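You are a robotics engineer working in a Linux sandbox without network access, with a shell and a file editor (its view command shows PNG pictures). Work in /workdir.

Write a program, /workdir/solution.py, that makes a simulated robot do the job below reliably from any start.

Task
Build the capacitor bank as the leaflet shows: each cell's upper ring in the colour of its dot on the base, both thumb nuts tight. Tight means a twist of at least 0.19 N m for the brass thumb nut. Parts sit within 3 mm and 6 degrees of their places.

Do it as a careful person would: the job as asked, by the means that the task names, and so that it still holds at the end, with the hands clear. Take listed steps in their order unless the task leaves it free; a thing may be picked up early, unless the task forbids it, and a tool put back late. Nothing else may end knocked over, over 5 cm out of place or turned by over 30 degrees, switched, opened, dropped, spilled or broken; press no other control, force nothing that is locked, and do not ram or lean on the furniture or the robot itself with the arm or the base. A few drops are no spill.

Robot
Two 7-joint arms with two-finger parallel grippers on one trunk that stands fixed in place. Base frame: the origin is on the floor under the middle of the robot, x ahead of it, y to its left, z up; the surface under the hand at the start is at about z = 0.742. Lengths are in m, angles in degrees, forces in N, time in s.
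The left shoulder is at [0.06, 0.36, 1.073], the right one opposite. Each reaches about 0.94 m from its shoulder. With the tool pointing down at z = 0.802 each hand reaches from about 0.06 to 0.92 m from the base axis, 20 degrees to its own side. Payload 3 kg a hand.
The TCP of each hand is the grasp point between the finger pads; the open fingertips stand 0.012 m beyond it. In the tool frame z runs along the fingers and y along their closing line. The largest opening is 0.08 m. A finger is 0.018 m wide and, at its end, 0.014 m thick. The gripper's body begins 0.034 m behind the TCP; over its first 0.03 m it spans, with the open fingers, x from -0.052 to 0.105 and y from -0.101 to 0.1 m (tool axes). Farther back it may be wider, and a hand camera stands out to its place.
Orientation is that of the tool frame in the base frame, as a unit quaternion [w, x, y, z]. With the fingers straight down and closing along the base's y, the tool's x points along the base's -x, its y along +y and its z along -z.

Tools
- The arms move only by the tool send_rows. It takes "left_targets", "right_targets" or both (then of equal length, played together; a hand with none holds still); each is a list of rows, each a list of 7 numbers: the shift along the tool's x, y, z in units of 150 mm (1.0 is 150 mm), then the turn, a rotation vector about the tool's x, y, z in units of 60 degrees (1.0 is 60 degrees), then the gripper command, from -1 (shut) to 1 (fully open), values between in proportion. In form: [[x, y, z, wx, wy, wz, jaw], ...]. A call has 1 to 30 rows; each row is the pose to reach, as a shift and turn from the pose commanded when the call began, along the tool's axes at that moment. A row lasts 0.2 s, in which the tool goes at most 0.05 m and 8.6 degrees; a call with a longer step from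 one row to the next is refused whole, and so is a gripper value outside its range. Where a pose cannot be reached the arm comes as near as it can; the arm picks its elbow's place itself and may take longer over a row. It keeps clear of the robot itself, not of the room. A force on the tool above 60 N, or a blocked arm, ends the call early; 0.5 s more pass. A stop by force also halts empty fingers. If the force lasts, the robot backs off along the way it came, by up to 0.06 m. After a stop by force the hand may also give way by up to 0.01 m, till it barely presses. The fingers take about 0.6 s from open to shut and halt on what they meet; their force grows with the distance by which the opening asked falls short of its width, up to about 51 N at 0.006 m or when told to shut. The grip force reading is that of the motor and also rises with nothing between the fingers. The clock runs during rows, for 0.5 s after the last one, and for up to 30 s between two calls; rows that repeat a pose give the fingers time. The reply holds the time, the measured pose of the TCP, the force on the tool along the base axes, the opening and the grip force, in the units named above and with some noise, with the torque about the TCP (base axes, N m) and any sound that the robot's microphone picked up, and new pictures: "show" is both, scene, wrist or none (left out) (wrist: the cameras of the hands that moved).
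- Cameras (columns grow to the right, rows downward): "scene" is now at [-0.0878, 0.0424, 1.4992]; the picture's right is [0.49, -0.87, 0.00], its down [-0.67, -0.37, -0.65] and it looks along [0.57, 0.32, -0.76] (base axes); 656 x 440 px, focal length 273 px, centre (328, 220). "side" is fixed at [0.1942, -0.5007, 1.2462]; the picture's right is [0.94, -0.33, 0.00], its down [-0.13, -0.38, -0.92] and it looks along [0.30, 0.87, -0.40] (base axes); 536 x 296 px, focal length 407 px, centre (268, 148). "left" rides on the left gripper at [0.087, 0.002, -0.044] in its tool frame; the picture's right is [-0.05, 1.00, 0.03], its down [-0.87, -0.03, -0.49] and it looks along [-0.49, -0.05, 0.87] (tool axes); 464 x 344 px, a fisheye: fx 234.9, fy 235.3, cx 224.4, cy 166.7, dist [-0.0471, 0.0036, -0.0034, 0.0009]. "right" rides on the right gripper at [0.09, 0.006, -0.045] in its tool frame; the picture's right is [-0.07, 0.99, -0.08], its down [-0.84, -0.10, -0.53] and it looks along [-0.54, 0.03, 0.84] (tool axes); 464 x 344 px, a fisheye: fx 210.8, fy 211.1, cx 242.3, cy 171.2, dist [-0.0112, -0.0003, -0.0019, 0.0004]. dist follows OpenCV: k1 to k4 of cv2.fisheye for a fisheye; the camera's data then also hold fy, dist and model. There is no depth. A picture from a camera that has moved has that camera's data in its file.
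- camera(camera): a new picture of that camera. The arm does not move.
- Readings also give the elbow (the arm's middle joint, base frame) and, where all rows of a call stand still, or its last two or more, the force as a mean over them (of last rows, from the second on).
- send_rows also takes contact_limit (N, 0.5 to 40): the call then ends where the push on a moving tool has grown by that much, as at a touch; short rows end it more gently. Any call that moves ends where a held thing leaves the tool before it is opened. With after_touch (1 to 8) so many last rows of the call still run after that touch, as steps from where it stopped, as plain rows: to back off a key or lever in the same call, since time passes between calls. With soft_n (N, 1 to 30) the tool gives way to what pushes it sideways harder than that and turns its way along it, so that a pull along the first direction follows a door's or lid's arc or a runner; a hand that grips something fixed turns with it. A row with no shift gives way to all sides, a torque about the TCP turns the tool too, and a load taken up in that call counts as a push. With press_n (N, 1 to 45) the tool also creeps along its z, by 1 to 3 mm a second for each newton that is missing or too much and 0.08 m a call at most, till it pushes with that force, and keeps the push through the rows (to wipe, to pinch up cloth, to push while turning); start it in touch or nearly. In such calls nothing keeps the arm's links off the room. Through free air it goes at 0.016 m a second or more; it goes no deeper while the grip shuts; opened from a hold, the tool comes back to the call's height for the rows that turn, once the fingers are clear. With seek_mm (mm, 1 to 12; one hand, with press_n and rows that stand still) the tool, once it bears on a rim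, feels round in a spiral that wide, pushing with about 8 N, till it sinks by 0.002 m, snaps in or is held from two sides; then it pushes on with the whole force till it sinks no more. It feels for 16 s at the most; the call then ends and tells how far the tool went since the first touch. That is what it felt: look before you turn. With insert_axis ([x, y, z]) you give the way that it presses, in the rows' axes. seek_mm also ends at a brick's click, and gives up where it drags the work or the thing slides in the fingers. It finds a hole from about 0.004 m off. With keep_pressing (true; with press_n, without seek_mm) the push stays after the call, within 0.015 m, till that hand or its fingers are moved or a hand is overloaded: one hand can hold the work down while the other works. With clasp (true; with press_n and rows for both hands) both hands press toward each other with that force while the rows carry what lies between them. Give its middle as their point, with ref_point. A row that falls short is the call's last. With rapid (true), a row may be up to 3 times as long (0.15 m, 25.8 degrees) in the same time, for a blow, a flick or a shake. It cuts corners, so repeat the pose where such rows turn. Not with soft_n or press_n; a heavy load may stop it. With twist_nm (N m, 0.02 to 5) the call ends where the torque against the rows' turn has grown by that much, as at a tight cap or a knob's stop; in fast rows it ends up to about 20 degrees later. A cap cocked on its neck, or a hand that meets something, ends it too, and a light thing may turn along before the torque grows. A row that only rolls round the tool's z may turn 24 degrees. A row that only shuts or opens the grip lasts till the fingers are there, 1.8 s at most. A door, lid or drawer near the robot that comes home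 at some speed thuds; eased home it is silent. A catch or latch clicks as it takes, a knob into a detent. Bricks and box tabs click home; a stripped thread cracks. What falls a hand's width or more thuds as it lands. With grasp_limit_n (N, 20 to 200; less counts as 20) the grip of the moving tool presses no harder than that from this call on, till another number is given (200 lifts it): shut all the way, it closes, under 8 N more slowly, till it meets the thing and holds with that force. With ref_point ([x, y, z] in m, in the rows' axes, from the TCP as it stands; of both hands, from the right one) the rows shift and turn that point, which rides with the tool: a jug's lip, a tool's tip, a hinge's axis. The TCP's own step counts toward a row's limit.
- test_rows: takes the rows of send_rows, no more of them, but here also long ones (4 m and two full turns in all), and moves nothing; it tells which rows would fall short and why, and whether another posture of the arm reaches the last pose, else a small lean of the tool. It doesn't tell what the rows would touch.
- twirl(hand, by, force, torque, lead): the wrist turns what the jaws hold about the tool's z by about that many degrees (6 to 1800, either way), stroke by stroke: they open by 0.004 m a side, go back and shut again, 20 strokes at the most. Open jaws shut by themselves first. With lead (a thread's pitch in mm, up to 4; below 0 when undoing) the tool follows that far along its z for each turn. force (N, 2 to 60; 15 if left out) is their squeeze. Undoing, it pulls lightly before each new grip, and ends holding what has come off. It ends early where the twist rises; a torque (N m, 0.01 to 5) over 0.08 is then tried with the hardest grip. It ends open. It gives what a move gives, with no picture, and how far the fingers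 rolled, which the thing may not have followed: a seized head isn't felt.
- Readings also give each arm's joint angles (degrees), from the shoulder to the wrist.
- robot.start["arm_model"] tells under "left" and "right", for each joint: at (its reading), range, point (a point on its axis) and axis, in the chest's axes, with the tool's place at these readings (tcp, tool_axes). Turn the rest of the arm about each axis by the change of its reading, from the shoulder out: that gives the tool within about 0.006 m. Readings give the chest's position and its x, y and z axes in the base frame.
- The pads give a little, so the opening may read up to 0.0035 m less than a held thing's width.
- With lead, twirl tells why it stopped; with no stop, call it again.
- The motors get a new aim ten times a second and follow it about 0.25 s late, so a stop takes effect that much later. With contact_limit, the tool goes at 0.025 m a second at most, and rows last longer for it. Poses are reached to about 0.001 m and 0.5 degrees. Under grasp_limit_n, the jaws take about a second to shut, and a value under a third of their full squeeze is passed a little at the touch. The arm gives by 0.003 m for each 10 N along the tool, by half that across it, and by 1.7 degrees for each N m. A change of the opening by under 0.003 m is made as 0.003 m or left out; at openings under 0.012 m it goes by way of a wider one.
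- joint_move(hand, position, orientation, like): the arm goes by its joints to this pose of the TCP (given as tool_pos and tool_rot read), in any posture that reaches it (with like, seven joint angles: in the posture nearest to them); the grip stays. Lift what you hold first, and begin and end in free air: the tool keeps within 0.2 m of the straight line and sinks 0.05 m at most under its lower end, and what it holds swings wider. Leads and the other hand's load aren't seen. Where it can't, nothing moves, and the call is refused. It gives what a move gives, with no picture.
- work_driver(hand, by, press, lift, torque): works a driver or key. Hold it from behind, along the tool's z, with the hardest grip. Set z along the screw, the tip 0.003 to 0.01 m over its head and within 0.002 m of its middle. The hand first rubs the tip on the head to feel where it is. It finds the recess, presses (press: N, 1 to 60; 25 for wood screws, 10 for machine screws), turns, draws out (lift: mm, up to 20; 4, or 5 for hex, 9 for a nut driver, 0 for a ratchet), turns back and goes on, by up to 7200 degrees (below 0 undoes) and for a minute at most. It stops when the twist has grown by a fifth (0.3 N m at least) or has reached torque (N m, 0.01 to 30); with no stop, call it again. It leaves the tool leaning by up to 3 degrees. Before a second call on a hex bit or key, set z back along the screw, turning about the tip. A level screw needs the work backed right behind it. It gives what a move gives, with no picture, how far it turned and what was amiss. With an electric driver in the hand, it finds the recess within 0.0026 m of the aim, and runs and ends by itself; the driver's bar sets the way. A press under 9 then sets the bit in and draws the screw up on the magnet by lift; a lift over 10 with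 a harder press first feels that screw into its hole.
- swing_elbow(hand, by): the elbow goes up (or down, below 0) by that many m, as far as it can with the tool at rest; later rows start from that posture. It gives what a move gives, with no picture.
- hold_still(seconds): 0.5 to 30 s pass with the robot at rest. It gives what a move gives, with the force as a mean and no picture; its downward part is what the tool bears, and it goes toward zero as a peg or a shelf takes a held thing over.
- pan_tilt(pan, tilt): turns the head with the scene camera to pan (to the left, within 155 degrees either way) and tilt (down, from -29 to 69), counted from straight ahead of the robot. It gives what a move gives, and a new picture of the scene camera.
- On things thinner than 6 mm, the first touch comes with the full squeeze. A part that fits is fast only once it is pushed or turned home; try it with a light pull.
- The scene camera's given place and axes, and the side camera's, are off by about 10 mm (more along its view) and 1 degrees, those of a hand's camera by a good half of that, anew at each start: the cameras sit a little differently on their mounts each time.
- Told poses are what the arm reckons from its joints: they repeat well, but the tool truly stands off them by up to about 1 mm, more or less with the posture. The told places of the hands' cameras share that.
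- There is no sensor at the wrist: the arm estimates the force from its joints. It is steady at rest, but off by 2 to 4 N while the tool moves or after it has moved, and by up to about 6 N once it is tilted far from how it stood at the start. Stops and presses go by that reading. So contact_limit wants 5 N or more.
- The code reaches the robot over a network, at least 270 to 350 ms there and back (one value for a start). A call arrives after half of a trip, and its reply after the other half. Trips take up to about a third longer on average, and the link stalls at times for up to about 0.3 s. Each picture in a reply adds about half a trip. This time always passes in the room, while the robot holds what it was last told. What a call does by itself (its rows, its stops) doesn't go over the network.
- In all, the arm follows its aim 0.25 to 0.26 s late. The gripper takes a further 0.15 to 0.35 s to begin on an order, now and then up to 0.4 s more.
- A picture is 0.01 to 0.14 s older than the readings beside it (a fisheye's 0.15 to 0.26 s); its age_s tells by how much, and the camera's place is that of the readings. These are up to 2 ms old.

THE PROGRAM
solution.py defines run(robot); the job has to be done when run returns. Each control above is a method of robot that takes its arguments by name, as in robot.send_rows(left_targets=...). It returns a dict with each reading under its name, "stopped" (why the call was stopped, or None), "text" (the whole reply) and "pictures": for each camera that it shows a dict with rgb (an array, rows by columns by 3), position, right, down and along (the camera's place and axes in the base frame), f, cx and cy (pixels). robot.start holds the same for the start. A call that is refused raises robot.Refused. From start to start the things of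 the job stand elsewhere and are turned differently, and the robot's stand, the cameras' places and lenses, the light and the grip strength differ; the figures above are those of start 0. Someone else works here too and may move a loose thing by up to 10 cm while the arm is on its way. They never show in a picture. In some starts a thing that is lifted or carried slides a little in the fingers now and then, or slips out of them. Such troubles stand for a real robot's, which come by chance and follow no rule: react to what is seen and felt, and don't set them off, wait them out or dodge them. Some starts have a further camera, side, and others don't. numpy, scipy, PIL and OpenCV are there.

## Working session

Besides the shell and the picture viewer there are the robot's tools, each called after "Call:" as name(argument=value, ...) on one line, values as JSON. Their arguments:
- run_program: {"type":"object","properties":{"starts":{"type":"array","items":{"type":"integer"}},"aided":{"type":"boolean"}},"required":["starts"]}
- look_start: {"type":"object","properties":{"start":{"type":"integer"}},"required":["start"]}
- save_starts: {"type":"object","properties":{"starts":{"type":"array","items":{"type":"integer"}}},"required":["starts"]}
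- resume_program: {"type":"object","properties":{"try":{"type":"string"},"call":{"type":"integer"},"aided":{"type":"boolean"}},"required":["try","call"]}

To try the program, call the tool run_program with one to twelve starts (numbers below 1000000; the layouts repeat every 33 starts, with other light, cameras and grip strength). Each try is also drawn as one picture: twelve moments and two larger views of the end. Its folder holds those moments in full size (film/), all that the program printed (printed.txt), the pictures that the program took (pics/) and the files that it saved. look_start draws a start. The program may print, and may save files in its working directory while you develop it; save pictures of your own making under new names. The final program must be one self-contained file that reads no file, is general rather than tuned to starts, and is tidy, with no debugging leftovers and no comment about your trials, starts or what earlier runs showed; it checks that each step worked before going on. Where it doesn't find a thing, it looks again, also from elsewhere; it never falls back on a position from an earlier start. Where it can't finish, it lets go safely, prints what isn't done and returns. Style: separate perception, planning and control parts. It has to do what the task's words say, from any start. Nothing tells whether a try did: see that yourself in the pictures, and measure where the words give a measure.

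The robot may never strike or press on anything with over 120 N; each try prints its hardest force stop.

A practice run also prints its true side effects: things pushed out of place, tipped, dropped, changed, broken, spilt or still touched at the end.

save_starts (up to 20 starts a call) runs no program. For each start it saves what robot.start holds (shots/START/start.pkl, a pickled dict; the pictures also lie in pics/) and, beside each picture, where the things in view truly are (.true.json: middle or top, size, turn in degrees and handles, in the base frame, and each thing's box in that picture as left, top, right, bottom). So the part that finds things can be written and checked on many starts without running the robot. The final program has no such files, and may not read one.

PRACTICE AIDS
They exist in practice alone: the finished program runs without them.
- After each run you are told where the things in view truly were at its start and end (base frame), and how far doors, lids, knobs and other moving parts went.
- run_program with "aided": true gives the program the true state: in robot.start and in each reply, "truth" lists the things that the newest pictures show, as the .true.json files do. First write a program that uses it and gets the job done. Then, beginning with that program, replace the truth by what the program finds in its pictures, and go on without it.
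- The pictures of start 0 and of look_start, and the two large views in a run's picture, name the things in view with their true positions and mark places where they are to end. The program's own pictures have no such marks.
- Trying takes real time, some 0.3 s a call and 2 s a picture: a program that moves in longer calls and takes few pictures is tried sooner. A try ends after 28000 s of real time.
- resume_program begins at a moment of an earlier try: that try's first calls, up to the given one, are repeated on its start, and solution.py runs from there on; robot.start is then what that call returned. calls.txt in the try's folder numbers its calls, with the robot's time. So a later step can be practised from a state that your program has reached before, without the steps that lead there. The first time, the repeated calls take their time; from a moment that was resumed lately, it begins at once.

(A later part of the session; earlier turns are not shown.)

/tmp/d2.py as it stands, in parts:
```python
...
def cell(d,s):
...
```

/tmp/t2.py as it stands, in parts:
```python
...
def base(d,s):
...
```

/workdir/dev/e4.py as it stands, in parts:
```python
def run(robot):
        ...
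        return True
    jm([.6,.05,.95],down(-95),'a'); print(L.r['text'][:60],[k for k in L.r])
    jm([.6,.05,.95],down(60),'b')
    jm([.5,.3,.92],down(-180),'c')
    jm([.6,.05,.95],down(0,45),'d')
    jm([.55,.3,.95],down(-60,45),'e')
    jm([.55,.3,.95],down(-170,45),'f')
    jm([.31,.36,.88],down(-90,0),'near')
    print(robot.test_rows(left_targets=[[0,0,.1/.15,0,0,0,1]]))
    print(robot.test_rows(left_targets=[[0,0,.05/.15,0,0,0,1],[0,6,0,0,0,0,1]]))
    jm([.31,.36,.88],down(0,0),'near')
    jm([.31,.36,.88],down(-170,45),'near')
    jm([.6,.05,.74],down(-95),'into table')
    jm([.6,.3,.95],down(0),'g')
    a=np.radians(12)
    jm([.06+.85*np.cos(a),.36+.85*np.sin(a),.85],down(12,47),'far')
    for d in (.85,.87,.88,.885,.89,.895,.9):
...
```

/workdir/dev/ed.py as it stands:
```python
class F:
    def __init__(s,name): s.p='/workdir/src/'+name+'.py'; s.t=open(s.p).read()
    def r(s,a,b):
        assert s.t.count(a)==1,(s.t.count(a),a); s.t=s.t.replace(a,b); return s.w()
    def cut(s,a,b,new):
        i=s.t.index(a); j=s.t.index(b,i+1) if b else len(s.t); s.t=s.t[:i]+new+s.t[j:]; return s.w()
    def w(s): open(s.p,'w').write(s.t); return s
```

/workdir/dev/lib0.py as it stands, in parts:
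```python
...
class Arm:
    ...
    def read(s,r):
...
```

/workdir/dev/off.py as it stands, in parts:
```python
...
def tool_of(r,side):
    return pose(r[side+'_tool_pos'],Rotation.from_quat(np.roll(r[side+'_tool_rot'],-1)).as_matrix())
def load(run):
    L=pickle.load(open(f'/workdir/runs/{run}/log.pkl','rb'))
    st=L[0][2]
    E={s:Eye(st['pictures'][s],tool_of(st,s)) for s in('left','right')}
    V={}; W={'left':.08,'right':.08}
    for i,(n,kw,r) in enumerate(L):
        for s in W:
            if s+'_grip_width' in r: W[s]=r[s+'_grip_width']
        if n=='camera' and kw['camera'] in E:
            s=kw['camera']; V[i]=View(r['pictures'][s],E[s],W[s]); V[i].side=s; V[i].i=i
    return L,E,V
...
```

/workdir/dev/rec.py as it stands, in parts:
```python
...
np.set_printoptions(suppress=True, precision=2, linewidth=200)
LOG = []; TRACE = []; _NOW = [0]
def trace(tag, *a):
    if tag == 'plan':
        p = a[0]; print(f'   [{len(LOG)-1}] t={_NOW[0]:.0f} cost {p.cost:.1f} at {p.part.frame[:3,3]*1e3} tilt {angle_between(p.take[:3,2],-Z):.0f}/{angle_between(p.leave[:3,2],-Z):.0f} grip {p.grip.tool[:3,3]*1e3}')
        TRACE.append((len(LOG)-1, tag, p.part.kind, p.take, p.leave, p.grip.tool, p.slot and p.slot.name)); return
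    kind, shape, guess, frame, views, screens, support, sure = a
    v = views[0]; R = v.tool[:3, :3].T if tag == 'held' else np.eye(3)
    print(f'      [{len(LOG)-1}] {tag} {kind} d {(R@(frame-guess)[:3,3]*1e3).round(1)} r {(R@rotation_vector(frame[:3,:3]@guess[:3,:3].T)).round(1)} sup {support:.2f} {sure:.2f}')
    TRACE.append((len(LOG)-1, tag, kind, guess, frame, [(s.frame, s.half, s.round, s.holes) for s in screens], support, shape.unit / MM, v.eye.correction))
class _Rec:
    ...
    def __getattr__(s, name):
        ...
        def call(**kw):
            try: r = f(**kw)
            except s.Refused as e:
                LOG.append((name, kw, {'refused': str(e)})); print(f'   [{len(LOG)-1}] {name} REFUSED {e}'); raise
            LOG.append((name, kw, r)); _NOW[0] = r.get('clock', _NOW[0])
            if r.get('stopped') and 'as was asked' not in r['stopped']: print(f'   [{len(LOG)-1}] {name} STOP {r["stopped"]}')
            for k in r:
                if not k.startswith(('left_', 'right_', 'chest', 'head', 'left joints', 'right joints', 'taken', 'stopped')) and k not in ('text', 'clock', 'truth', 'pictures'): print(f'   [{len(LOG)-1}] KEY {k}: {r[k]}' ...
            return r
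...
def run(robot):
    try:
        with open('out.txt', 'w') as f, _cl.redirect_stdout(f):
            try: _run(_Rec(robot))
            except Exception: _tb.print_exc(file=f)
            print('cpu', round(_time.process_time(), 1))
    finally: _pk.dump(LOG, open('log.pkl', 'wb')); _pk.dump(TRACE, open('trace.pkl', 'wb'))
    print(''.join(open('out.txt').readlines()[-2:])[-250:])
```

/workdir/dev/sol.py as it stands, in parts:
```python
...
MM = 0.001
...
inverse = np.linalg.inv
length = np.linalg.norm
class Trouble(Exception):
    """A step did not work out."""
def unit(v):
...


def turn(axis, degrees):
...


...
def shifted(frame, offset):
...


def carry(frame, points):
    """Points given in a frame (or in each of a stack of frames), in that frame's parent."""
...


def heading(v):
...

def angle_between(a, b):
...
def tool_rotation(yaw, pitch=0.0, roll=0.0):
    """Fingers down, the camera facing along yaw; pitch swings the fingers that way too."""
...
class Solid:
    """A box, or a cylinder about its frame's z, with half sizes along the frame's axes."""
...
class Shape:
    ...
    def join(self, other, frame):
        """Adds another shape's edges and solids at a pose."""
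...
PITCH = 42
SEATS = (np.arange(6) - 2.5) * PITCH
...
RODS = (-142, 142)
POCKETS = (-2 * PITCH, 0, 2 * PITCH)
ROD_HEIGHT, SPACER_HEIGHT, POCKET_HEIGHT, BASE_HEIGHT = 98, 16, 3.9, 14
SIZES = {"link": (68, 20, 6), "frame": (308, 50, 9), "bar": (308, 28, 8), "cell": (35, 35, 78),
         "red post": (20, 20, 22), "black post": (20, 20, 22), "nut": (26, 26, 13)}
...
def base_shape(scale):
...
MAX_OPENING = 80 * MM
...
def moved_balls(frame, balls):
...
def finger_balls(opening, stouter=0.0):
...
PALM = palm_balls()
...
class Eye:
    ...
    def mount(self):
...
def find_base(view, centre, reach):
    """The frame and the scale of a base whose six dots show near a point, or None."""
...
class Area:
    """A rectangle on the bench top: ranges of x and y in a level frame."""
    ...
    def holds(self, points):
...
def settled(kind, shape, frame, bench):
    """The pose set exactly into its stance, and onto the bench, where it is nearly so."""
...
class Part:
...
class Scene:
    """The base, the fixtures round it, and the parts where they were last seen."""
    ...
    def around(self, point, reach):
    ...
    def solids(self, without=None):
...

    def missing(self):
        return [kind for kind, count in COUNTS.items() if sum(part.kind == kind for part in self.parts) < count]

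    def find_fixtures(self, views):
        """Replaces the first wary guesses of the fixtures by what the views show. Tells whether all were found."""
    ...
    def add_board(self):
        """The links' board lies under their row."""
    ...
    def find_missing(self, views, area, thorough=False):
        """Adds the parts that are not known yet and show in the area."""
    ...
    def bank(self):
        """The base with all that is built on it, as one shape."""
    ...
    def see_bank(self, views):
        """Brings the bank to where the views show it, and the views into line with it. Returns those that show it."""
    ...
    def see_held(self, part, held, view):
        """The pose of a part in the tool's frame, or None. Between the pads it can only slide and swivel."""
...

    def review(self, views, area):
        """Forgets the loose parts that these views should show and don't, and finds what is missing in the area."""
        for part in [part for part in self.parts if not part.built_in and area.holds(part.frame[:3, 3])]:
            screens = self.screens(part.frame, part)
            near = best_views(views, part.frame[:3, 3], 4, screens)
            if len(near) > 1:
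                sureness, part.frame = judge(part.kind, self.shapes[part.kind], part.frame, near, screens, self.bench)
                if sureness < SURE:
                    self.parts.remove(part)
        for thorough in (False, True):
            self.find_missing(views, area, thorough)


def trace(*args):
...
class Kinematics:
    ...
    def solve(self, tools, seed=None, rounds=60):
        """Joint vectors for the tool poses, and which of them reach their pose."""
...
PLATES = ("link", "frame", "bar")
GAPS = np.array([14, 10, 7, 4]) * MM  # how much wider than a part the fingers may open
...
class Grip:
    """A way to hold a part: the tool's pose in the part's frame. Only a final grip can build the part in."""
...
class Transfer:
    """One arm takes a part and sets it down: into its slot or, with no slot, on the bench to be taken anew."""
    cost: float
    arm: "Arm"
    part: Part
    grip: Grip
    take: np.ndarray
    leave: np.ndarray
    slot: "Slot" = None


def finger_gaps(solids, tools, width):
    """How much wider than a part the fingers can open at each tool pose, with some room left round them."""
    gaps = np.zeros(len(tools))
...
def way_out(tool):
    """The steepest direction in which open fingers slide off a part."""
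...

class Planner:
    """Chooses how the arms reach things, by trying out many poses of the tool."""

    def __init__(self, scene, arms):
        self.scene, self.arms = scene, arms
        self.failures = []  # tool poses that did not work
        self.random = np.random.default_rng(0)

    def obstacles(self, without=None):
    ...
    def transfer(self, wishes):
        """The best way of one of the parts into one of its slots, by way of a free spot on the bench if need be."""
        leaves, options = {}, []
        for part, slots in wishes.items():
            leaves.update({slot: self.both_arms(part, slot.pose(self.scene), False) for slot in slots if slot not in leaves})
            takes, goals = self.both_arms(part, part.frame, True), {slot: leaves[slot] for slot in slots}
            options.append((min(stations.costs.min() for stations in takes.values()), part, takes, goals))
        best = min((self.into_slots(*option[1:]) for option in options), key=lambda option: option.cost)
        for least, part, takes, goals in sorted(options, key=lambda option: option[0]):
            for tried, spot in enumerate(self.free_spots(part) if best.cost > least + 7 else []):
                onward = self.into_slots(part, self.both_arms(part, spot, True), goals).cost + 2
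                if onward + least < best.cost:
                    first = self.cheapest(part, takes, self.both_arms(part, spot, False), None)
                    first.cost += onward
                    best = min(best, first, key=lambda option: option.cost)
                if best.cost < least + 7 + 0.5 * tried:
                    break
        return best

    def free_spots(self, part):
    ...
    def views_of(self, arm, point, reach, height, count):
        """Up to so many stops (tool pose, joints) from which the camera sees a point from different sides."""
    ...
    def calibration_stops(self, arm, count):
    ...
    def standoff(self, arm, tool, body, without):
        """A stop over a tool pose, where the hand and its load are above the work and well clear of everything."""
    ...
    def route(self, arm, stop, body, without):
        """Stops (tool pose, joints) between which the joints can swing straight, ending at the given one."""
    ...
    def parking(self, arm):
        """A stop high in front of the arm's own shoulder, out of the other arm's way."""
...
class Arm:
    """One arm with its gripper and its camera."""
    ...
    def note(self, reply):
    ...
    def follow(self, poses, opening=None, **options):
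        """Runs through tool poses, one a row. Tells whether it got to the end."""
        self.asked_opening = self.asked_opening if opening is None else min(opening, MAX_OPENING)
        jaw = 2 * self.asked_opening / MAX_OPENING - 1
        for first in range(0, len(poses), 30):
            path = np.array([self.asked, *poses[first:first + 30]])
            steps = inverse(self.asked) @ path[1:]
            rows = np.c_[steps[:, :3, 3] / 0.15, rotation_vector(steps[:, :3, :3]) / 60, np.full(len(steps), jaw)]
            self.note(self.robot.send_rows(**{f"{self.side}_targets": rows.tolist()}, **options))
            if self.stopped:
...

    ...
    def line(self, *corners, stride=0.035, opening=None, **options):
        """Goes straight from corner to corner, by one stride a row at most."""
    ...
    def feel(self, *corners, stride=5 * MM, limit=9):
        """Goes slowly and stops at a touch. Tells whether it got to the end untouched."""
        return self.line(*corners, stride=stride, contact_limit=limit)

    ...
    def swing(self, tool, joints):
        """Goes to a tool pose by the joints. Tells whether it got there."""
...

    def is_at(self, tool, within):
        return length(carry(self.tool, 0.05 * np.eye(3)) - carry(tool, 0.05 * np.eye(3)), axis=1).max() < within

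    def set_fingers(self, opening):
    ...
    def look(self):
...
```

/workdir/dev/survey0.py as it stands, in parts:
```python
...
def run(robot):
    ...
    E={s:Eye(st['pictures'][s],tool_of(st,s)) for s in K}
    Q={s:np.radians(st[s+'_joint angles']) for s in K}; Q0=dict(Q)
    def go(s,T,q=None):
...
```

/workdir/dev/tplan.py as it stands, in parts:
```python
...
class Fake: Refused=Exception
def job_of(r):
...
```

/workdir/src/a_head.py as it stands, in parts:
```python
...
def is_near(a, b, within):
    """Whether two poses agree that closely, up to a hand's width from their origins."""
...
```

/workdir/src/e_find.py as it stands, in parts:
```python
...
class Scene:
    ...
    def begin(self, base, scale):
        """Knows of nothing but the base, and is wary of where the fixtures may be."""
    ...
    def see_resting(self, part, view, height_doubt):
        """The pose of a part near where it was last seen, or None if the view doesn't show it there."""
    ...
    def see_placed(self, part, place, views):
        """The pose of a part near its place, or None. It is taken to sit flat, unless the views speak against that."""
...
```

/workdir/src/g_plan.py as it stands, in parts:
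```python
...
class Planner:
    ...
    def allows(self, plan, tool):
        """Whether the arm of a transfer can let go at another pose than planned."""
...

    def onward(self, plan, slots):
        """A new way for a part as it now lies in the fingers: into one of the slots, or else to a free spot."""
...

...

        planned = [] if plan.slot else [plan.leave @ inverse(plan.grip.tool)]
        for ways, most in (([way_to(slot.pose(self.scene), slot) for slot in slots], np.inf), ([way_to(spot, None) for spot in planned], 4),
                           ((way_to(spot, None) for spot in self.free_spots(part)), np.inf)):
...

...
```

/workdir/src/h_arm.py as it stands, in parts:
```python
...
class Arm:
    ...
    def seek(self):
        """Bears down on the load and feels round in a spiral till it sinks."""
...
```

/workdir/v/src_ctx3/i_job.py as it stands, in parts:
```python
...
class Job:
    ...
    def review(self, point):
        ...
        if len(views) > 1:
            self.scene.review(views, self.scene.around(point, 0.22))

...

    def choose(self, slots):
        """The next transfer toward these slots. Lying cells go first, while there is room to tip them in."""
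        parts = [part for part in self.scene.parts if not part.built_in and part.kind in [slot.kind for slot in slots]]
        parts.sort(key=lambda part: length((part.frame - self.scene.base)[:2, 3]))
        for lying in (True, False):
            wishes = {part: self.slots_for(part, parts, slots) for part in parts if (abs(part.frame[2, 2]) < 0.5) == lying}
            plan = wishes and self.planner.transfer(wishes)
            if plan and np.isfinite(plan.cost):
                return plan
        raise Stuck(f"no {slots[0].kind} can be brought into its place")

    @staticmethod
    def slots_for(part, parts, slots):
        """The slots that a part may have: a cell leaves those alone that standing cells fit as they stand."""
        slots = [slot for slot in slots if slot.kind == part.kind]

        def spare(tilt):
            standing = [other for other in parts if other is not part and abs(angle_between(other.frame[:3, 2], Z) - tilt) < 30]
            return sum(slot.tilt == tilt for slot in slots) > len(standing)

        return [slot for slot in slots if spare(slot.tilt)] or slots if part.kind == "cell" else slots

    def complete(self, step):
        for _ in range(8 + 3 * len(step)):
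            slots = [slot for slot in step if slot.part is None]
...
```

```bash
cd /workdir/src && rm i_job.py && cat > f_aleaflet.py <<'E'
# ======================================================================================
# Planning: the leaflet
# ======================================================================================

@dataclass(eq=False)
class Slot:
    """A part's place in the bank (mm, in the base's frame)."""
    name: str
    kind: str
    x: float
    z: float
    ledges: tuple  # how far over its place the part meets things that it may catch on, from the top down
    guides: dict = field(default_factory=dict)  # the slots whose parts it has to fit, and how closely it follows each
    tilt: float = 0
    part: Part = None

    def pose(self, scene):
        return scene.base @ pose(np.array([self.x, 0, self.z]) * scene.unit, turn(X, self.tilt))

    def aim(self, scene):
        """Its pose, moved to suit where its guides really are."""
        shift, skew = np.zeros(3), 0.0
        for guide, share in self.guides.items():
            local, lever = inverse(scene.base) @ guide.part.frame, (self.x - guide.x) * scene.unit
            shift += share * np.array([local[0, 3] - guide.x * scene.unit, local[1, 3], 0])
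            if guide.kind in PLATES:
                shift += share * lever * local[1, 0] / local[0, 0] * Y
            elif lever:
                skew -= share * np.degrees(local[1, 3] / lever)
        return shifted(self.pose(scene), scene.base[:3, :3] @ shift) @ pose(rotation=turn(Z, skew))

    def miss(self, scene, frame):
        """How far a pose is from the slot: across, in height at its worse end, and in degrees."""
        local = inverse(self.pose(scene)) @ frame
        skew = 90 - abs(90 - angle_between(local[:3, 0], X)) if self.kind in PLATES else 0
        height = frame[2, 3] - self.pose(scene)[2, 3] + length(frame[2, :2] * SIZES[self.kind][:2]) * scene.unit / 2
        return length(local[:2, 3]), height, max(skew, angle_between(local[:3, 2], Z))

    def fits(self, scene, part, leeway=1):
        return part.kind == self.kind and (np.abs(self.miss(scene, part.frame)) / leeway < [2.7 * MM, 2.4 * MM, 5]).all()


def leaflet_steps():
    """The leaflet's steps in their order; within a step the order is free."""
    low_links = [Slot(f"lower link {k + 1}", "link", x, 3, (POCKET_HEIGHT,)) for k, x in enumerate(POCKETS)]
    frame = Slot("cell frame", "frame", 0, SPACER_HEIGHT + 4.5, (ROD_HEIGHT - SPACER_HEIGHT, 10))
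    cells = [Slot(f"cell {k + 1}", "cell", x, 40, (12, 5), {frame: 0.6}, 180 * (k % 2)) for k, x in enumerate(SEATS)]
    top_links = [Slot(f"upper link {k + 1}", "link", PITCH * (2 * k - 1), 77, (5,), dict.fromkeys(cells[2 * k + 1:2 * k + 3], 0.4))
                 for k in range(2)]
    posts = [Slot(kind, kind, cell.x, 85, (5,), {cell: 0.6}) for kind, cell in (("red post", cells[0]), ("black post", cells[5]))]
    bar = Slot("clamp bar", "bar", 0, 84, (ROD_HEIGHT - 80, 8), dict.fromkeys(posts, 0.15))
    nuts = [Slot(f"{end} thumb nut", "nut", x, 94.5, (ROD_HEIGHT - 88,)) for end, x in zip(("left", "right"), RODS)]
    return [low_links, [frame], cells, top_links, posts, [bar], nuts]


E
cat > i_move.py <<'E'
class Mover:
    """Moves the arms about without touching anything. One arm works at a time, while the other is parked."""

    def __init__(self, planner):
        self.planner, self.scene, self.arms = planner, planner.scene, planner.arms

    def other(self, arm):
        return self.arms[arm is self.arms[0]]

    def body(self, arm):
        """The hand with its load, as balls in the tool's frame."""
        load = [moved_balls(arm.held, self.scene.shapes[arm.load.kind].balls)] if arm.load else []
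        return np.vstack([PALM, finger_balls(arm.opening)] + load)

    def travel(self, arm, stop):
        for tool, joints in self.planner.route(arm, stop, self.body(arm), arm.load):
            arm.parked = False
            if not arm.swing(tool, joints):
                raise Trouble(f"the {arm.side} arm stopped on its way: {arm.stopped}")

    def park(self, arm):
        if not arm.parked:
            self.travel(arm, self.planner.parking(arm))
            arm.parked = True

    def go(self, arm, stop):
        self.park(self.other(arm))
        self.travel(arm, stop)

    def go_over(self, arm, tool):
        self.go(arm, self.planner.standoff(arm, tool, self.body(arm), arm.load))

    @staticmethod
    def descend(arm, tool):
        """From a standoff across to over a pose, and warily down to it."""
        arm.feel(shifted(tool, (arm.asked - tool)[2, 3] * Z), tool)
        if arm.stopped and not arm.dropped():
            arm.feel(tool, stride=5 * MM)
        if arm.stopped or not arm.is_at(tool, 4 * MM):
            raise Trouble(f"the {arm.side} hand did not get down: {arm.stopped}")

    def ascend(self, arm):
        """Up off a part or with it, and across to a standoff."""
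        clear = shifted(arm.asked, 0.025 * (Z if arm.load else way_out(arm.tool)))
        tool, _ = self.planner.standoff(arm, clear, self.body(arm), arm.load)
        arm.line(clear, shifted(clear, (tool - clear)[2, 3] * Z), tool, stride=[0.008, 0.025, 0.025])


# ======================================================================================
# The job: looking round
# ======================================================================================

ROUGH_BASE_TOP = 0.756
SURVEY_PLACES = ([(-0.05, -0.12), (-0.3, -0.12), (-0.32, 0.05), (-0.3, 0.2), (-0.05, 0.1)],
                 [(0.15, -0.12), (0.36, -0.12), (0.36, 0.04), (0.34, 0.19), (0.15, 0.1)])


class Lookout:
    """Takes the hand cameras to where they see what has to be known."""

    def __init__(self, mover):
        self.mover, self.planner, self.scene, self.arms = mover, mover.planner, mover.scene, mover.arms

    def look_round(self, arm, stops):
        views = []
        for stop in stops:
            try:
                self.mover.go(arm, stop)
            except Trouble as trouble:
                print(f"left out a view: {trouble}")
                continue
            arm.follow([arm.asked] * (1 if arm.asked_opening == MAX_OPENING else 4), MAX_OPENING)
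            views.append(arm.look())
        return views

    def find_the_base(self, middle):
        """Looks from high up round a rough guess."""
        left, right = self.arms
        right.parked = right.swing(*self.planner.parking(right))
        for x, y, z, pitch in ((0.03, 0, 0.3, -5), (0.03, 0, 0.3, 15), (-0.03, -0.08, 0.32, 0), (-0.03, 0.06, 0.32, 0), (-0.06, 0, 0.22, 20)):
            reach = middle + [x, y, z] - left.kinematics.shoulder
            tool = pose(left.kinematics.shoulder + reach * min(1, 0.68 / length(reach)), tool_rotation(heading(reach) / 2, pitch))
            if left.swing(tool, left.kinematics.solve(tool[None])[0][0]) and left.follow([tool]):
                found = find_base(left.look(), middle, 0.4)
                if found:
                    return found
        raise Trouble("the base was not found")

    def calibrate(self, arm, base_known):
        views = []
        for count in (8, 5, 5):
            views += self.look_round(arm, self.planner.calibration_stops(arm, count))
            found = calibrate(arm.eye, views, self.scene.base, self.scene.scale, base_known)
            if found:
                return found
        raise Trouble(f"the {arm.side} camera could not be calibrated")

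    def overview(self, arm, places):
        stops = (stop for x, y in places for stop in self.planner.views_of(arm, carry(self.scene.mat, [x, y, 0]), 0.09, 0.28, 1))
        return self.look_round(arm, stops)

    def survey(self):
        """Calibrates each hand's camera on the base's dots, and looks over that hand's half of the bench."""
        scene, (left, right) = self.scene, self.arms
        scene.begin(*self.find_the_base(scene.base[:3, 3]))
        scene.begin(*self.calibrate(left, False))
        views = self.overview(left, SURVEY_PLACES[0])
        self.calibrate(right, True)
        for arm, places in itertools.islice(itertools.cycle(zip(self.arms, SURVEY_PLACES)), 1, 4):
            views += self.overview(arm, places)
            if scene.find_fixtures(views):
                break
        scene.find_missing(views, scene.area)
        scene.add_board()

    def free_arm(self, point):
        return min(self.arms, key=lambda arm: (bool(arm.load), length((point - arm.kinematics.shoulder)[:2]) + 0.15 * arm.parked))

    def review(self, point):
        """Looks anew at what lies round a point, from several sides."""
        arm, point = self.free_arm(point), np.r_[point[:2], self.scene.bench]
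        views = self.look_round(arm, self.planner.views_of(arm, point, 0.12, 0.25, 4))
        if len(views) > 1:
            self.scene.review(views, self.scene.around(point, 0.22))

    def search(self, slots):
        """Looks over the bench till there is a part for one of these slots."""
        for x, y in itertools.chain(*SURVEY_PLACES):
            if not any(self.scene.loose(slot.kind) for slot in slots):
                self.review(carry(self.scene.mat, [x, y, 0]))

    def inspect(self, slot, part):
        """Measures from two sides how a part sits, and counts it as built in if it sits right."""
        scene, reach = self.scene, max(SIZES[part.kind][0] * self.scene.unit / 2, 0.06)
        point = np.r_[part.frame[:2, 3], scene.base[2, 3] + 0.04]
        arm = min(self.arms, key=lambda arm: (bool(arm.load), arm.parked))
        views = scene.see_bank(self.look_round(arm, self.planner.views_of(arm, point, reach, 0.13, 2)))
        seen = scene.see_placed(part, slot.pose(scene), views) if views else None
        if seen is None:
            raise Trouble(f"the {slot.name} is not to be seen in its place")
        part.frame = seen
        trace("note", slot.name, np.array(slot.miss(scene, seen)) * [1e3, 1e3, 1], (inverse(slot.pose(scene)) @ seen)[:3, 3] * 1e3)
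        if not slot.fits(scene, part):
            raise Trouble(f"the {slot.name} does not sit right")
        slot.part, part.built_in = part, True


E
cat > j_job.py <<'E'
# ======================================================================================
# The job: handling parts
# ======================================================================================

PUSH = {"link": 6, "frame": 10, "bar": 10, "cell": 10, "red post": 7, "black post": 7, "nut": 6}
ASIDE = np.array([(0, 0), (0, 0), (1.3, 0), (-1.3, 0), (0, 1.2), (0, -1.2), (2.6, 0), (-2.6, 0)]) * MM


class Fitter:
    """Takes parts, builds them in and sets them down, and checks each of these moves."""

    def __init__(self, mover):
        self.mover, self.planner, self.scene = mover, mover.planner, mover.scene

    def close_in(self, plan, height_doubt):
        """Looks at the part that is to be taken, and moves the planned grip along with it."""
        part, seen = plan.part, self.scene.see_resting(plan.part, plan.arm.look(), height_doubt)
        if seen is None:
            raise Trouble(f"the {part.kind} is not where it was")
        tool, part.frame = seen @ inverse(part.frame) @ plan.take, seen
        if not is_near(tool, plan.take, 8 * MM):
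            raise Trouble(f"the {part.kind} has moved a little")
        plan.take = tool

    def take(self, plan):
        arm, part, near = plan.arm, plan.part, 0.03 * way_out(plan.take)
        self.mover.go_over(arm, shifted(plan.take, near))
        gap = finger_gaps(self.scene.solids(part), plan.take[None], plan.grip.width)[0]
        arm.set_fingers(plan.grip.width + max(gap, GAPS[-1]))
        self.close_in(plan, 0.1 * MM)
        self.mover.descend(arm, shifted(plan.take, near))
        self.close_in(plan, 0.6 * MM)
        arm.feel(shifted(plan.take, 0.9 * near), plan.take, stride=5 * MM, limit=8)
        if not arm.is_at(plan.take, 3 * MM):
            raise Trouble(f"the fingers did not get round the {part.kind}")
        arm.set_fingers(0)
        trace("note", "grip", arm.opening * 1e3, plan.grip.width * 1e3, gap * 1e3)
        if not -5 * MM < arm.opening - plan.grip.width < 10 * MM:
            arm.set_fingers(plan.grip.width + max(gap, GAPS[-1]))
            raise Trouble(f"the fingers did not close on the {part.kind}")
        square = shifted(inverse(plan.grip.tool), (inverse(arm.tool) @ plan.take)[:3, 3] * [1, 0, 1])
        axes = square[:3, 2], (inverse(plan.take) @ part.frame)[:3, 2]
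        arm.load, arm.slack = part, angle_between(*axes)
        arm.held = pose(rotation=turn(unit(np.cross(*axes)), 0.7 * arm.slack)) @ square
        self.mover.ascend(arm)
        self.check_load(arm)

    def check_load(self, arm):
        """Looks how the part lies in the fingers. Returns that view."""
        view = arm.look()
        held = None if arm.dropped() else self.scene.see_held(arm.load, arm.held, arm.slack, view)
        if held is None:
            raise Trouble(f"the {arm.load.kind} has slipped")
        arm.held, arm.load.frame = held, arm.tool @ held
        return view

    def sight(self, arm):
        """Looks at the load and the bank. Returns by how much the arm misjudges its pose, and whether the bank showed."""
        view = self.check_load(arm)
        showed = bool(self.scene.see_bank([view]))
        return view.drift, showed

    def aim(self, plan, drift):
        """The tool pose that puts the load into its slot."""
        tool = inverse(drift) @ plan.slot.aim(self.scene) @ plan.spin @ inverse(plan.arm.held)
        if not (plan.holds_as_planned() or self.planner.allows(plan, tool)):
            raise Trouble(f"the {plan.part.kind} has slid too far in the fingers")
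        return tool

    def bring_over_slot(self, plan):
        """Brings the load to just over its slot."""
        arm, slot, scene = plan.arm, plan.slot, self.scene
        plan.spin = inverse(slot.pose(scene)) @ plan.leave @ inverse(plan.grip.tool)
        self.mover.go_over(arm, shifted(plan.leave, -0.1 * scene.base[:3, 1] * (slot.kind == "bar")))  # a bar would hide the bank
        drift, showed = self.sight(arm)
        if not (showed or plan.tries):
            raise Trouble("the bank is not where it was")
        if slot.kind == "bar":
            self.mover.go_over(arm, plan.leave)
        self.mover.descend(arm, shifted(self.aim(plan, drift), (slot.ledges[0] * scene.unit + (14 if slot.kind == "cell" else 6) * MM) * Z))

    def lower(self, plan, tool):
        """Lowers the load past one ledge after the other, feeling for the way in where it catches. Tells if it got home."""
        arm, slot, ledges = plan.arm, plan.slot, np.array(plan.slot.ledges) * self.scene.unit
        arm.feel(shifted(tool, (arm.asked - tool)[2, 3] * Z), shifted(tool, (ledges[0] + 2.5 * MM) * Z))
        for ledge in ledges:
            goal = max(ledge - 8 * MM, -MM)
            for may_seek in (slot.kind not in ("frame", "bar"), False):
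                slow = min(ledge + 2.5 * MM, (arm.asked - tool)[2, 3])
                arm.feel(*[shifted(arm.asked, ((tool - arm.asked)[2, 3] + height) * Z) for height in (slow, goal)],
                         stride=[5 * MM, 1.5 * MM], limit=PUSH[slot.kind])
                drift, _ = self.sight(arm)
                across, above, askew = slot.miss(self.scene, drift @ arm.load.frame)
                trace("note", "lower", round(ledge * 1e3), (arm.tool - tool)[:3, 3] * 1e3, bool(arm.stopped), "miss", np.array([across * 1e3, above * 1e3, askew]))
                if above < max(ledge - 4 * MM, 0.58 * ledge) and across < 5 * MM:
                    break
                if not may_seek or above > ledge + 3 * MM or across > 6 * MM:
                    return False
                arm.seek()
        return True

    def insert(self, plan):
        """Puts the load into its slot, and tries again a little aside if it does not go in."""
        arm, slot = plan.arm, plan.slot
        line_of_sight = turn(Z, heading(plan.leave[:3, :3] @ arm.eye.mount[:3, 3]))[:, :2]
        for aside in ASIDE if slot.kind in ("frame", "bar") else ASIDE[:4]:
            tool = shifted(self.aim(plan, self.sight(arm)[0]), line_of_sight @ aside)
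            if self.lower(plan, tool):
                return
            arm.feel(shifted(arm.asked, max((tool - arm.asked)[2, 3] + slot.ledges[0] * self.scene.unit + 6 * MM, 4 * MM) * Z), limit=20)
        raise Trouble(f"the {slot.name} does not go in")

    def let_go(self, plan):
        arm = plan.arm
        gap = finger_gaps(self.scene.solids(plan.part), arm.tool[None], plan.grip.width)[0]
        arm.set_fingers(max(plan.grip.width, arm.opening) + np.clip(gap, GAPS[-1], GAPS[1]))
        plan.part.frame, arm.load = arm.tool @ arm.held, None

    def screw_on(self, plan):
        arm, slot = plan.arm, plan.slot
        tool, ledge = self.aim(plan, self.sight(arm)[0]), slot.ledges[0] * self.scene.unit
        arm.feel(shifted(tool, (arm.asked - tool)[2, 3] * Z), shifted(tool, (ledge + 2.5 * MM) * Z))
        arm.feel(shifted(tool, (ledge - 6 * MM) * Z), stride=1.5 * MM, limit=6)
        self.sight(arm)
        trace("note", "nut on", (arm.tool - tool)[:3, 3] * 1e3, arm.force)
        for _ in range(6):
            arm.call("twirl", hand=arm.side, by=1080, torque=0.25, lead=1.0)
            trace("note", "twirl", (arm.tool - tool)[:3, 3] * 1e3, arm.force, arm.opening)
            arm.look()
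            if arm.stopped:
                break
        arm.load.frame, arm.load = arm.tool @ arm.held, None
        arm.asked, arm.asked_opening = arm.tool, arm.opening

    def build_in(self, plan):
        self.bring_over_slot(plan)
        if plan.slot.kind == "nut":
            self.screw_on(plan)
        else:
            self.insert(plan)
            self.let_go(plan)
        self.mover.ascend(plan.arm)

    def set_down(self, plan):
        arm, part = plan.arm, plan.part
        self.mover.go_over(arm, plan.leave)
        tool = plan.leave @ inverse(plan.grip.tool) @ inverse(arm.held)
        self.mover.descend(arm, shifted(tool, 0.025 * Z))
        arm.feel(shifted(tool, 5 * MM * Z), shifted(tool, -3 * MM * Z), stride=[5 * MM, 1.5 * MM], limit=6)
        if arm.dropped() or (arm.tool - tool)[2, 3] > 8 * MM:
            raise Trouble(f"the {part.kind} did not get down to its spot")
        self.let_go(plan)
        part.frame = settled(part.kind, self.scene.shapes[part.kind], part.frame, self.scene.bench)
        self.mover.ascend(arm)


# ======================================================================================
# The job: the leaflet's steps
# ======================================================================================

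class Job:
    def __init__(self, robot):
        head = robot.start["pictures"]["scene"]
        looked_at = head["position"] + head["along"] * (ROUGH_BASE_TOP - head["position"][2]) / head["along"][2]
        self.arms, self.steps = [Arm(robot, "left"), Arm(robot, "right")], leaflet_steps()
        self.scene = Scene(pose(looked_at, turn(Z, -90)), 1.0)
        self.planner = Planner(self.scene, self.arms)
        self.mover = Mover(self.planner)
        self.lookout, self.fitter = Lookout(self.mover), Fitter(self.mover)
        self.plan = None  # the transfer that was last begun

    def do(self):
        self.lookout.survey()
        for step in self.steps:
            self.complete(step)

    def complete(self, step):
        self.planner.failures = []
        for _ in range(10 + 3 * len(step)):
            slots = [slot for slot in step if slot.part is None]
            if not slots:
                return
            trace("state", self)
            try:
                self.advance(slots)
            except Trouble as trouble:
                print(f"trouble: {trouble}")
                self.recover(slots)
        raise Trouble("there were too many troubles")

    def advance(self, slots):
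        """Brings one part into one of the slots, or nearer to it."""
        if self.plan and self.plan.arm.load:
            self.plan = self.planner.onward(self.plan, slots if self.plan.tries < 2 else [])
        else:
            self.lookout.search(slots)
            self.plan = None
            self.plan = self.planner.choose(slots)
            print(f"{self.plan.arm.side} hand: {self.plan.part.kind} to {self.plan.slot.name if self.plan.slot else 'a free spot'}")
            trace("plan", self.plan)
            self.fitter.take(self.plan)
            if not self.plan.holds_as_planned():
                self.plan = self.planner.onward(self.plan, slots if self.plan.slot else [])
        trace("plan", self.plan)
        if self.plan.slot:
            self.fitter.build_in(self.plan)
            self.lookout.inspect(self.plan.slot, self.plan.part)
        else:
            self.fitter.set_down(self.plan)

    def recover(self, slots):
        """Gets the hand clear, looks anew at where the trouble was, and accepts parts that have come to sit right."""
        plan, scene = self.plan, self.scene
        scene.hints = [Part(slot.kind, slot.pose(scene)) for slot in slots]
        try:
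            if plan:
                self.planner.failures.append(plan.leave if plan.arm.load else plan.take)
                plan.tries, point = plan.tries + 1, plan.arm.tool[:3, 3]
                self.mover.ascend(plan.arm)
                if plan.arm.load and plan.arm.dropped():
                    scene.parts.remove(plan.part)
                    plan.arm.load = None
                elif plan.arm.load:
                    self.mover.park(plan.arm)
                    plan.part.frame = plan.arm.tool @ plan.arm.held
                self.lookout.review(point)
            else:
                for part in scene.loose(slots[0].kind):
                    self.lookout.review(part.frame[:3, 3])
            for slot in slots:
                for part in scene.loose(slot.kind):
                    if slot.part is None and slot.fits(scene, part, 2):
                        self.lookout.inspect(slot, part)
        except Trouble as trouble:
            print(f"trouble: {trouble}")

    def wind_down(self):
        """Sets down what is still held, takes both hands clear, and tells what is not done."""
        try:
            if self.plan and self.plan.arm.load:
                self.fitter.set_down(self.planner.onward(self.plan, []))
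            for arm in self.arms:
                self.mover.park(arm)
        except Trouble as trouble:
            print(f"trouble: {trouble}")
        undone = [slot.name for step in self.steps for slot in step if slot.part is None]
        print(f"not done: {', '.join(undone)}" if undone else "the bank is built")


def run(robot):
    job = Job(robot)
    try:
        job.do()
    except Trouble as trouble:
        print(f"giving up: {trouble}")
    finally:
        job.wind_down()
E
cd ../dev && python3 - <<'E'
from ed import F
g=F('g_plan')
g.r('''    slot: "Slot" = None

    def __lt__(self, other):
        return self.cost < other.cost
''','''    slot: Slot = None
    tries: int = 0  # troubles since the part was taken
    spin: np.ndarray = None  # which way round the part goes into its slot

    def __lt__(self, other):
        return self.cost < other.cost

    def holds_as_planned(self):
        return is_near(inverse(self.arm.held), self.grip.tool, 4 * MM)
''')
g.r('''    def onward(self''','''    def choose(self, slots):
        """The next transfer toward these slots.

        What lies loose on the bank goes first; then come lying cells, while there is room to tip them in.
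        """
        scene, parts = self.scene, [part for kind in dict.fromkeys(slot.kind for slot in slots) for part in self.scene.loose(kind)]

        def rank(part):
            return not scene.is_on_bank(part), abs(part.frame[2, 2]) > 0.5

        for _, group in itertools.groupby(sorted(parts, key=rank), rank):
            plan = self.transfer({part: slots_for(part, parts, slots) for part in group})
            if np.isfinite(plan.cost):
                return plan
        raise Trouble(f"no {slots[0].kind} can be brought into its place")

    def onward(self''')
g.r('''class Planner:''','''def slots_for(part, parts, slots):
    """The slots that a part may have: a cell leaves those alone that standing cells fit as they stand."""
    slots = [slot for slot in slots if slot.kind == part.kind]

    def spare(tilt):
        standing = [other for other in parts if other is not part and abs(angle_between(other.frame[:3, 2], Z) - tilt) < 30]
        return sum(slot.tilt == tilt for slot in slots) > len(standing)

    return [slot for slot in slots if part.kind != "cell" or spare(slot.tilt)] or slots


class Planner:''')
g.r('''for slot in slots], np.inf)''','''for slot in slots if slot.kind == part.kind], np.inf)''')
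g.r('''                return best
        raise Trouble(f"there is no place''','''                return replace(best, tries=plan.tries)
        raise Trouble(f"there is no place''')
e=F('e_find')
e.r('''    def missing(self):''','''    def loose(self, kind):
        return [part for part in self.parts if part.kind == kind and not part.built_in]

    def is_on_bank(self, part):
        return (abs(carry(inverse(self.base), part.frame[:3, 3])[:2]) < self.base_shape.solids[0].half[:2]).all()

    def missing(self):''')
e.r('''if not part.built_in and area.holds(part.frame[:3, 3])]:''','''if not part.built_in and part not in carried and area.holds(part.frame[:3, 3])]:''')
e.r('def review(self, views, area):','def review(self, views, area, carried):')
F('i_move').r('self.scene.around(point, 0.22))','self.scene.around(point, 0.22), [arm.load for arm in self.arms])')
F('h_arm').r('''    def is_at(''','''    def dropped(self):
        """Whether the fingers have shut on nothing."""
        return self.opening < 3 * MM

    def is_at(''')
s=open('rec.py').read()
s=s.replace("""    if tag == 'plan':
""","""    if tag == 'note': print(f'   [{len(LOG)-1}]', *[round(x, 1) if isinstance(x, float) else x.round(1) if isinstance(x, np.ndarray) else x for x in a]); return
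    if tag == 'state':
        J = a[0]; S = J.scene; p = J.plan; slots = sum(J.steps, [])
        TRACE.append((len(LOG)-1, tag, dict(base=S.base, scale=S.scale, mat=S.mat, bench=S.bench, area=(S.area.x, S.area.y),
            fixtures={k: (s.frame, s.half, s.round, s.holes) for k, s in S.fixtures.items()}, parts=[(q.kind, q.frame, q.built_in) for q in S.parts],
            slots=[s.part and S.parts.index(s.part) for s in slots], arms=[(r.eye.correction, r.parked, r.asked, r.asked_opening, r.load and S.parts.index(r.load), r.held, r.slack) for r in J.arms],
            plan=p and p.arm.load and (J.arms.index(p.arm), p.grip.tool, p.grip.width, p.grip.final, p.take, p.leave, p.slot and slots.index(p.slot), p.tries))))
        if _NOW[0] > LIMIT or len(LOG) > CALLS: raise Trouble('dev limit')
        return
    if tag == 'plan':
        if a[0] is _LAST[0]: return
        _LAST[0] = a[0]
""").replace("_NOW = [0]","_NOW = [0]; _LAST = [0]; LIMIT = 2200; CALLS = 1100; _SEEN = set()")
s=s.replace("""and k not in ('text', 'clock', 'truth', 'pictures'): print(""","""and k not in ('text', 'clock', 'truth', 'pictures') and (k, str(r[k])) not in _SEEN: _SEEN.add((k, str(r[k]))); print(""")
s=s.replace("""{name} STOP {r["stopped"]}')""","""{name} STOP {r["stopped"].split("; the commanded")[0]}')""")
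s=s.replace("""    print(f'      [{len(LOG)-1}] {tag}""","""    print(f'      [{len(LOG)-1}] ~{tag}""")
s=s.replace("with open('out.txt', 'w') as f","with open('out.txt', 'w', buffering=1) as f")
open('rec.py','w').write(s)
E
cat > restore.py <<'E'


def restore(J, D):
    S = J.scene; S.begin(D['base'], D['scale']); S.mat, S.bench = D['mat'], D['bench']; S.area = Area(S.mat, *D['area'])
    S.fixtures = {k: Solid(*v) for k, v in D['fixtures'].items()}; S.parts = [Part(*p) for p in D['parts']]; slots = sum(J.steps, [])
    for s, i in zip(slots, D['slots']): s.part = None if i is None else S.parts[i]
    for r, d in zip(J.arms, D['arms']):
        r.eye.correction, r.parked, r.asked, r.asked_opening, i, r.held, r.slack = d; r.load = None if i is None else S.parts[i]
    if D['plan']:
        i, tool, width, final, take, leave, slot, tries = D['plan']; r = J.arms[i]
        J.plan = Transfer(0, r, r.load, Grip(tool, width, 0, final), take, leave, None if slot is None else slots[slot], tries)
E
cat > resume.py <<'E'
"""resume.py run idx [calls] [extra..] : builds solution.py that goes on from the state saved at call idx of that run"""
import sys,pickle,base64,zlib,subprocess,numpy as np,copy,os
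run,idx=sys.argv[1],int(sys.argv[2]); calls=int(sys.argv[3]) if len(sys.argv)>3 else 1100
L=pickle.load(open(f'/workdir/runs/{run}/log.pkl','rb')); T=pickle.load(open(f'/workdir/runs/{run}/trace.pkl','rb'))
D=[t[2] for t in T if t[1]=='state' and t[0]==idx][-1]
st=copy.deepcopy(L[0][2]); st.pop('truth',0)
for p in st['pictures'].values(): p['rgb']=p['rgb']*0
last=[r for n,k,r in L[:idx+1] if 'left_tool_pos' in r][-1]; last={k:v for k,v in last.items() if k.startswith(('left_','right_'))}
blob=base64.b64encode(zlib.compress(pickle.dumps((st,last,D))))
open('/workdir/dev/_resume.py','w').write(open('/workdir/dev/restore.py').read()+f'''
import pickle as _p, base64 as _b, zlib as _z
_ST, _READ, _D = _p.loads(_z.decompress(_b.b64decode({blob!r})))
_init = Job.__init__
def _resumed(self, robot):
    robot.start = _ST; LOG[0] = ('start', {{}}, _ST); _init(self, robot)
    for r in self.arms: r.note(_READ)
    restore(self, _D); globals()['CALLS'] = {calls}; globals()['LIMIT'] = 1e9
Job.__init__ = _resumed
Lookout.survey = lambda self: None
''')
subprocess.run(['python3','/workdir/dev/build.py','_resume']+sys.argv[4:]+['rec'])
E
cat > o.sh <<'E'
#!/bin/bash
# [A=1] o.sh run from to : compact log lines (A=1: with the fits)
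if [ -z "$A" ]; then F='~'; else F='~~~~'; fi
grep -v "$F" /workdir/runs/$1/out.txt | sed -n "${2:-1},${3:-9999}p" | sed 's/  */ /g; s/\[ /[/g; s/ \]/]/g; s/base base/base/; s/\([ []\)-\?0\. /\10 /g; s/\([ []\)-\?0\. /\10 /g; s/\([ []\)-\?0\.\]/\10]/g' | cut -c1-${W:-130}
E
python3 build.py rec; python3 -m pyflakes sol.py 2>&1 | head; python3 -c "import sol"; cat tplan.py
```

```text
python3.13: No module named pyflakes
import sys,os,time; sys.path.insert(0,'/workdir/dev')
from dims import *
class Fake: Refused=Exception
def job_of(r):
    L,E,vs,o=survey(r); rb=Fake(); rb.start=L[0][2]; J=Job(rb); S0=pickle.load(open(f'/workdir/runs/{r}/scene.pkl','rb'))
    S=Scene(S0.base,S0.scale); S.mat,S.parts,S.fixtures,S.area=S0.mat,S0.parts,S0.fixtures,S0.area; S.fixtures.update({name: S.block(*c) for name, c in FURNITURE.items()})
    J.scene=S; J.planner=Planner(S,J.arms)
    for a in J.arms: a.eye.correction=o[a.side][1]
    return J
if __name__=='__main__':
  for r in SURVEYS[int(sys.argv[1])::int(sys.argv[2])]:
    J=job_of(r); S=J.scene; out=[]; t=time.time()
    try:
      for step in J.steps:
        for _ in range(14):
            slots=[s for s in step if s.part is None]
            if not slots: break
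            p=J.choose(slots); out.append('%s%s:%.1f(%.0f/%.0f)'%(p.arm.side[0].upper(),(p.slot.name[:2]+p.slot.name[-1]) if p.slot else '>'+p.part.kind[:2]+('E' if not p.grip.final else ''),p.cost,angle_between(p.take[:3,2],-Z),angle_between(p.leave[:3,2],-Z)))
            p.part.frame=p.leave@inverse(p.grip.tool)
            if p.slot: p.slot.part=p.part; p.part.built_in=True
            for a in J.arms: a.parked=a is not p.arm
    except Stuck as e: out.append(str(e))
    print(r,round(time.time()-t),' '.join(out),flush=True)
```

```bash
cd /workdir/dev && export OMP_NUM_THREADS=1 OPENBLAS_NUM_THREADS=1 && python3 - <<'E'
s=open('tplan.py').read()
s=s.replace("def job_of(r):","def job_of(r,rb=None):").replace("rb=Fake();","rb=rb or Fake();").replace("S=Scene(S0.base,S0.scale);","S=J.scene; S.begin(S0.base,S0.scale);").replace("    J.scene=S; J.planner=Planner(S,J.arms)\n","").replace("J.choose","J.planner.choose").replace("Stuck","Trouble")
open('tplan.py','w').write(s)
E
cat > mock.py <<'E'
from tplan import *
import sol
rng=np.random.default_rng(int(sys.argv[3])); P=float(sys.argv[2])
class Mock:
    class Refused(Exception): pass
    def setup(s,J): s.J=J; s.A={a.side:a for a in J.arms}; s.T={a.side:a.tool for a in J.arms}; s.Q={a.side:a.joints for a in J.arms}; s.W={k:.08 for k in s.T}; s.n=0; s.t=0
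    def reply(s):
        r={'stopped':None}; s.n+=1; s.t+=.9
        for k,t in s.T.items(): r.update({k+'_tool_pos':t[:3,3],k+'_tool_rot':np.roll(Rotation.from_matrix(t[:3,:3]).as_quat(),1),k+'_joint angles':np.degrees(s.Q[k]),k+'_force':[0,0,0],k+'_grip_width':s.W[k]})
        return r
    def send_rows(s,**kw):
        k='left' if 'left_targets' in kw else 'right'; rows=np.array(kw[k+'_targets']); full=np.r_[np.zeros((1,7)),rows]
        d=length(np.diff(full[:,:3],axis=0),axis=1)*.15; assert d.max()<.05 and length(np.diff(full[:,3:6],axis=0),axis=1).max()*60<8.6
        s.t+=np.maximum(d/.025 if 'contact_limit' in kw else 0*d,.2).sum()
        s.T[k]=s.T[k]@pose(rows[-1,:3]*.15,turn(rows[-1,3:6],60)); s.Q[k]=s.A[k].kinematics.solve(s.T[k][None],s.Q[k])[0][0]; w=(rows[-1,6]+1)*.04
        s.W[k]=w if w>0 else s.J.plan.grip.width-.001 if s.W[k]>0 and rng.random()>P/8 else 0
        return s.reply()
    def joint_move(s,hand,position,like,orientation):
        s.t+=abs(s.Q[hand]-np.radians(like)).max()/.75; s.T[hand]=pose(position,Rotation.from_quat(np.roll(orientation,-1)).as_matrix()); s.Q[hand]=np.radians(like); return s.reply()
    def twirl(s,hand,**k): s.W[hand]=.035; s.T[hand]=shifted(s.T[hand],(s.J.plan.leave-s.T[hand])[2,3]*Z); return dict(s.reply(),stopped='the twist reached the torque that was asked',text='')
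    def camera(s,camera):
        s.n+=1; s.t+=.4; p=dict(s.start['pictures'][camera]); c=s.T[camera]@s.A[camera].eye.told_mount; p.update(position=c[:3,3],right=c[:3,0],down=c[:3,1],along=c[:3,2]); return {'pictures':{camera:p}}
rb=Mock(); J=job_of([r for r in SURVEYS if r.endswith('start'+sys.argv[1])][0],rb); rb.setup(J); S=J.scene; ok=lambda:rng.random()>P
HOME=[(p,p.frame) for p in S.parts]
def review(v,a,c):
    for p,f in HOME:
        if p not in S.parts: p.frame=f; S.parts.append(p)
S.see_resting=lambda p,v,h:p.frame if ok() else None; S.see_held=lambda p,h,s,v:(h if ok() else pose([.003,0,.002],turn(Y,3))@h) if ok() else None
S.see_bank=lambda v:v if ok() else []; S.see_placed=lambda p,pl,v:p.frame if ok() else None; S.review=review; J.lookout.survey=lambda:None
try: J.do()
except Trouble as t: print('GIVE UP',t)
J.wind_down(); print(rb.n,'calls',round(rb.t),'s')
E
(python3 mock.py 0 0 0 > ../v/a.txt 2>&1 & python3 mock.py 11 0.05 1 > ../v/b.txt 2>&1; wait); tail -25 ../v/a.txt | cut -c1-150| paste -sd';'; echo; tail -70 ../v/b.txt | cut -c1-150 | paste -sd';'
```

```text
trouble: the cell frame does not sit right;left hand: frame to cell frame;trouble: the cell frame does not sit right;trouble: the cell frame does not sit right;left hand: frame to cell frame;trouble: the cell frame does not sit right;trouble: the cell frame does not sit right;left hand: frame to cell frame;trouble: the cell frame does not sit right;trouble: the cell frame does not sit right;left hand: frame to cell frame;trouble: the cell frame does not sit right;trouble: the cell frame does not sit right;left hand: frame to cell frame;trouble: the cell frame does not sit right;trouble: the cell frame does not sit right;left hand: frame to cell frame;trouble: the cell frame does not sit right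;trouble: the cell frame does not sit right;left hand: frame to cell frame;trouble: the cell frame does not sit right;trouble: the cell frame does not sit right;GIVE UP there were too many troubles;not done: cell frame, cell 1, cell 2, cell 3, cell 4, cell 5, cell 6, upper link 1, upper link 2, red post, black post, clamp bar, left thumb nut, rig;661 calls 1000 s

right hand: link to lower link 2;left hand: link to lower link 3;trouble: the lower link 3 does not sit right;trouble: the lower link 3 does not sit right;left hand: link to lower link 3;trouble: the lower link 3 is not to be seen in its place;left hand: link to lower link 1;left hand: frame to cell frame;trouble: the frame has slipped;right hand: frame to cell frame;trouble: the cell frame does not sit right;trouble: the cell frame does not sit right;right hand: frame to cell frame;trouble: the cell frame does not sit right;trouble: the cell frame does not sit right;left hand: frame to cell frame;trouble: the cell frame does not sit right;trouble: the cell frame does not sit right;left hand: frame to cell frame;trouble: the frame has slipped;trouble: the cell frame is not to be seen in its place;trouble: the cell frame does not sit right;left hand: frame to cell frame;trouble: the frame has slipped;trouble: the cell frame does not sit right;trouble: the cell frame does not sit right;left hand: frame to cell frame;trouble: the frame has slipped;left out a view: there is no clear way for the arm;left out a view: there is no clear way for the arm;trouble: there is no clear way for the arm;left hand: frame to cell frame;trouble: the frame is not where it was;left hand: frame to cell frame;trouble: the frame has slipped;GIVE UP there were too many troubles;not done: cell frame, cell 1, cell 2, cell 3, cell 4, cell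 5, cell 6, upper link 1, upper link 2, red post, black post, clamp bar, left thumb nut, rig;520 calls 848 s
```

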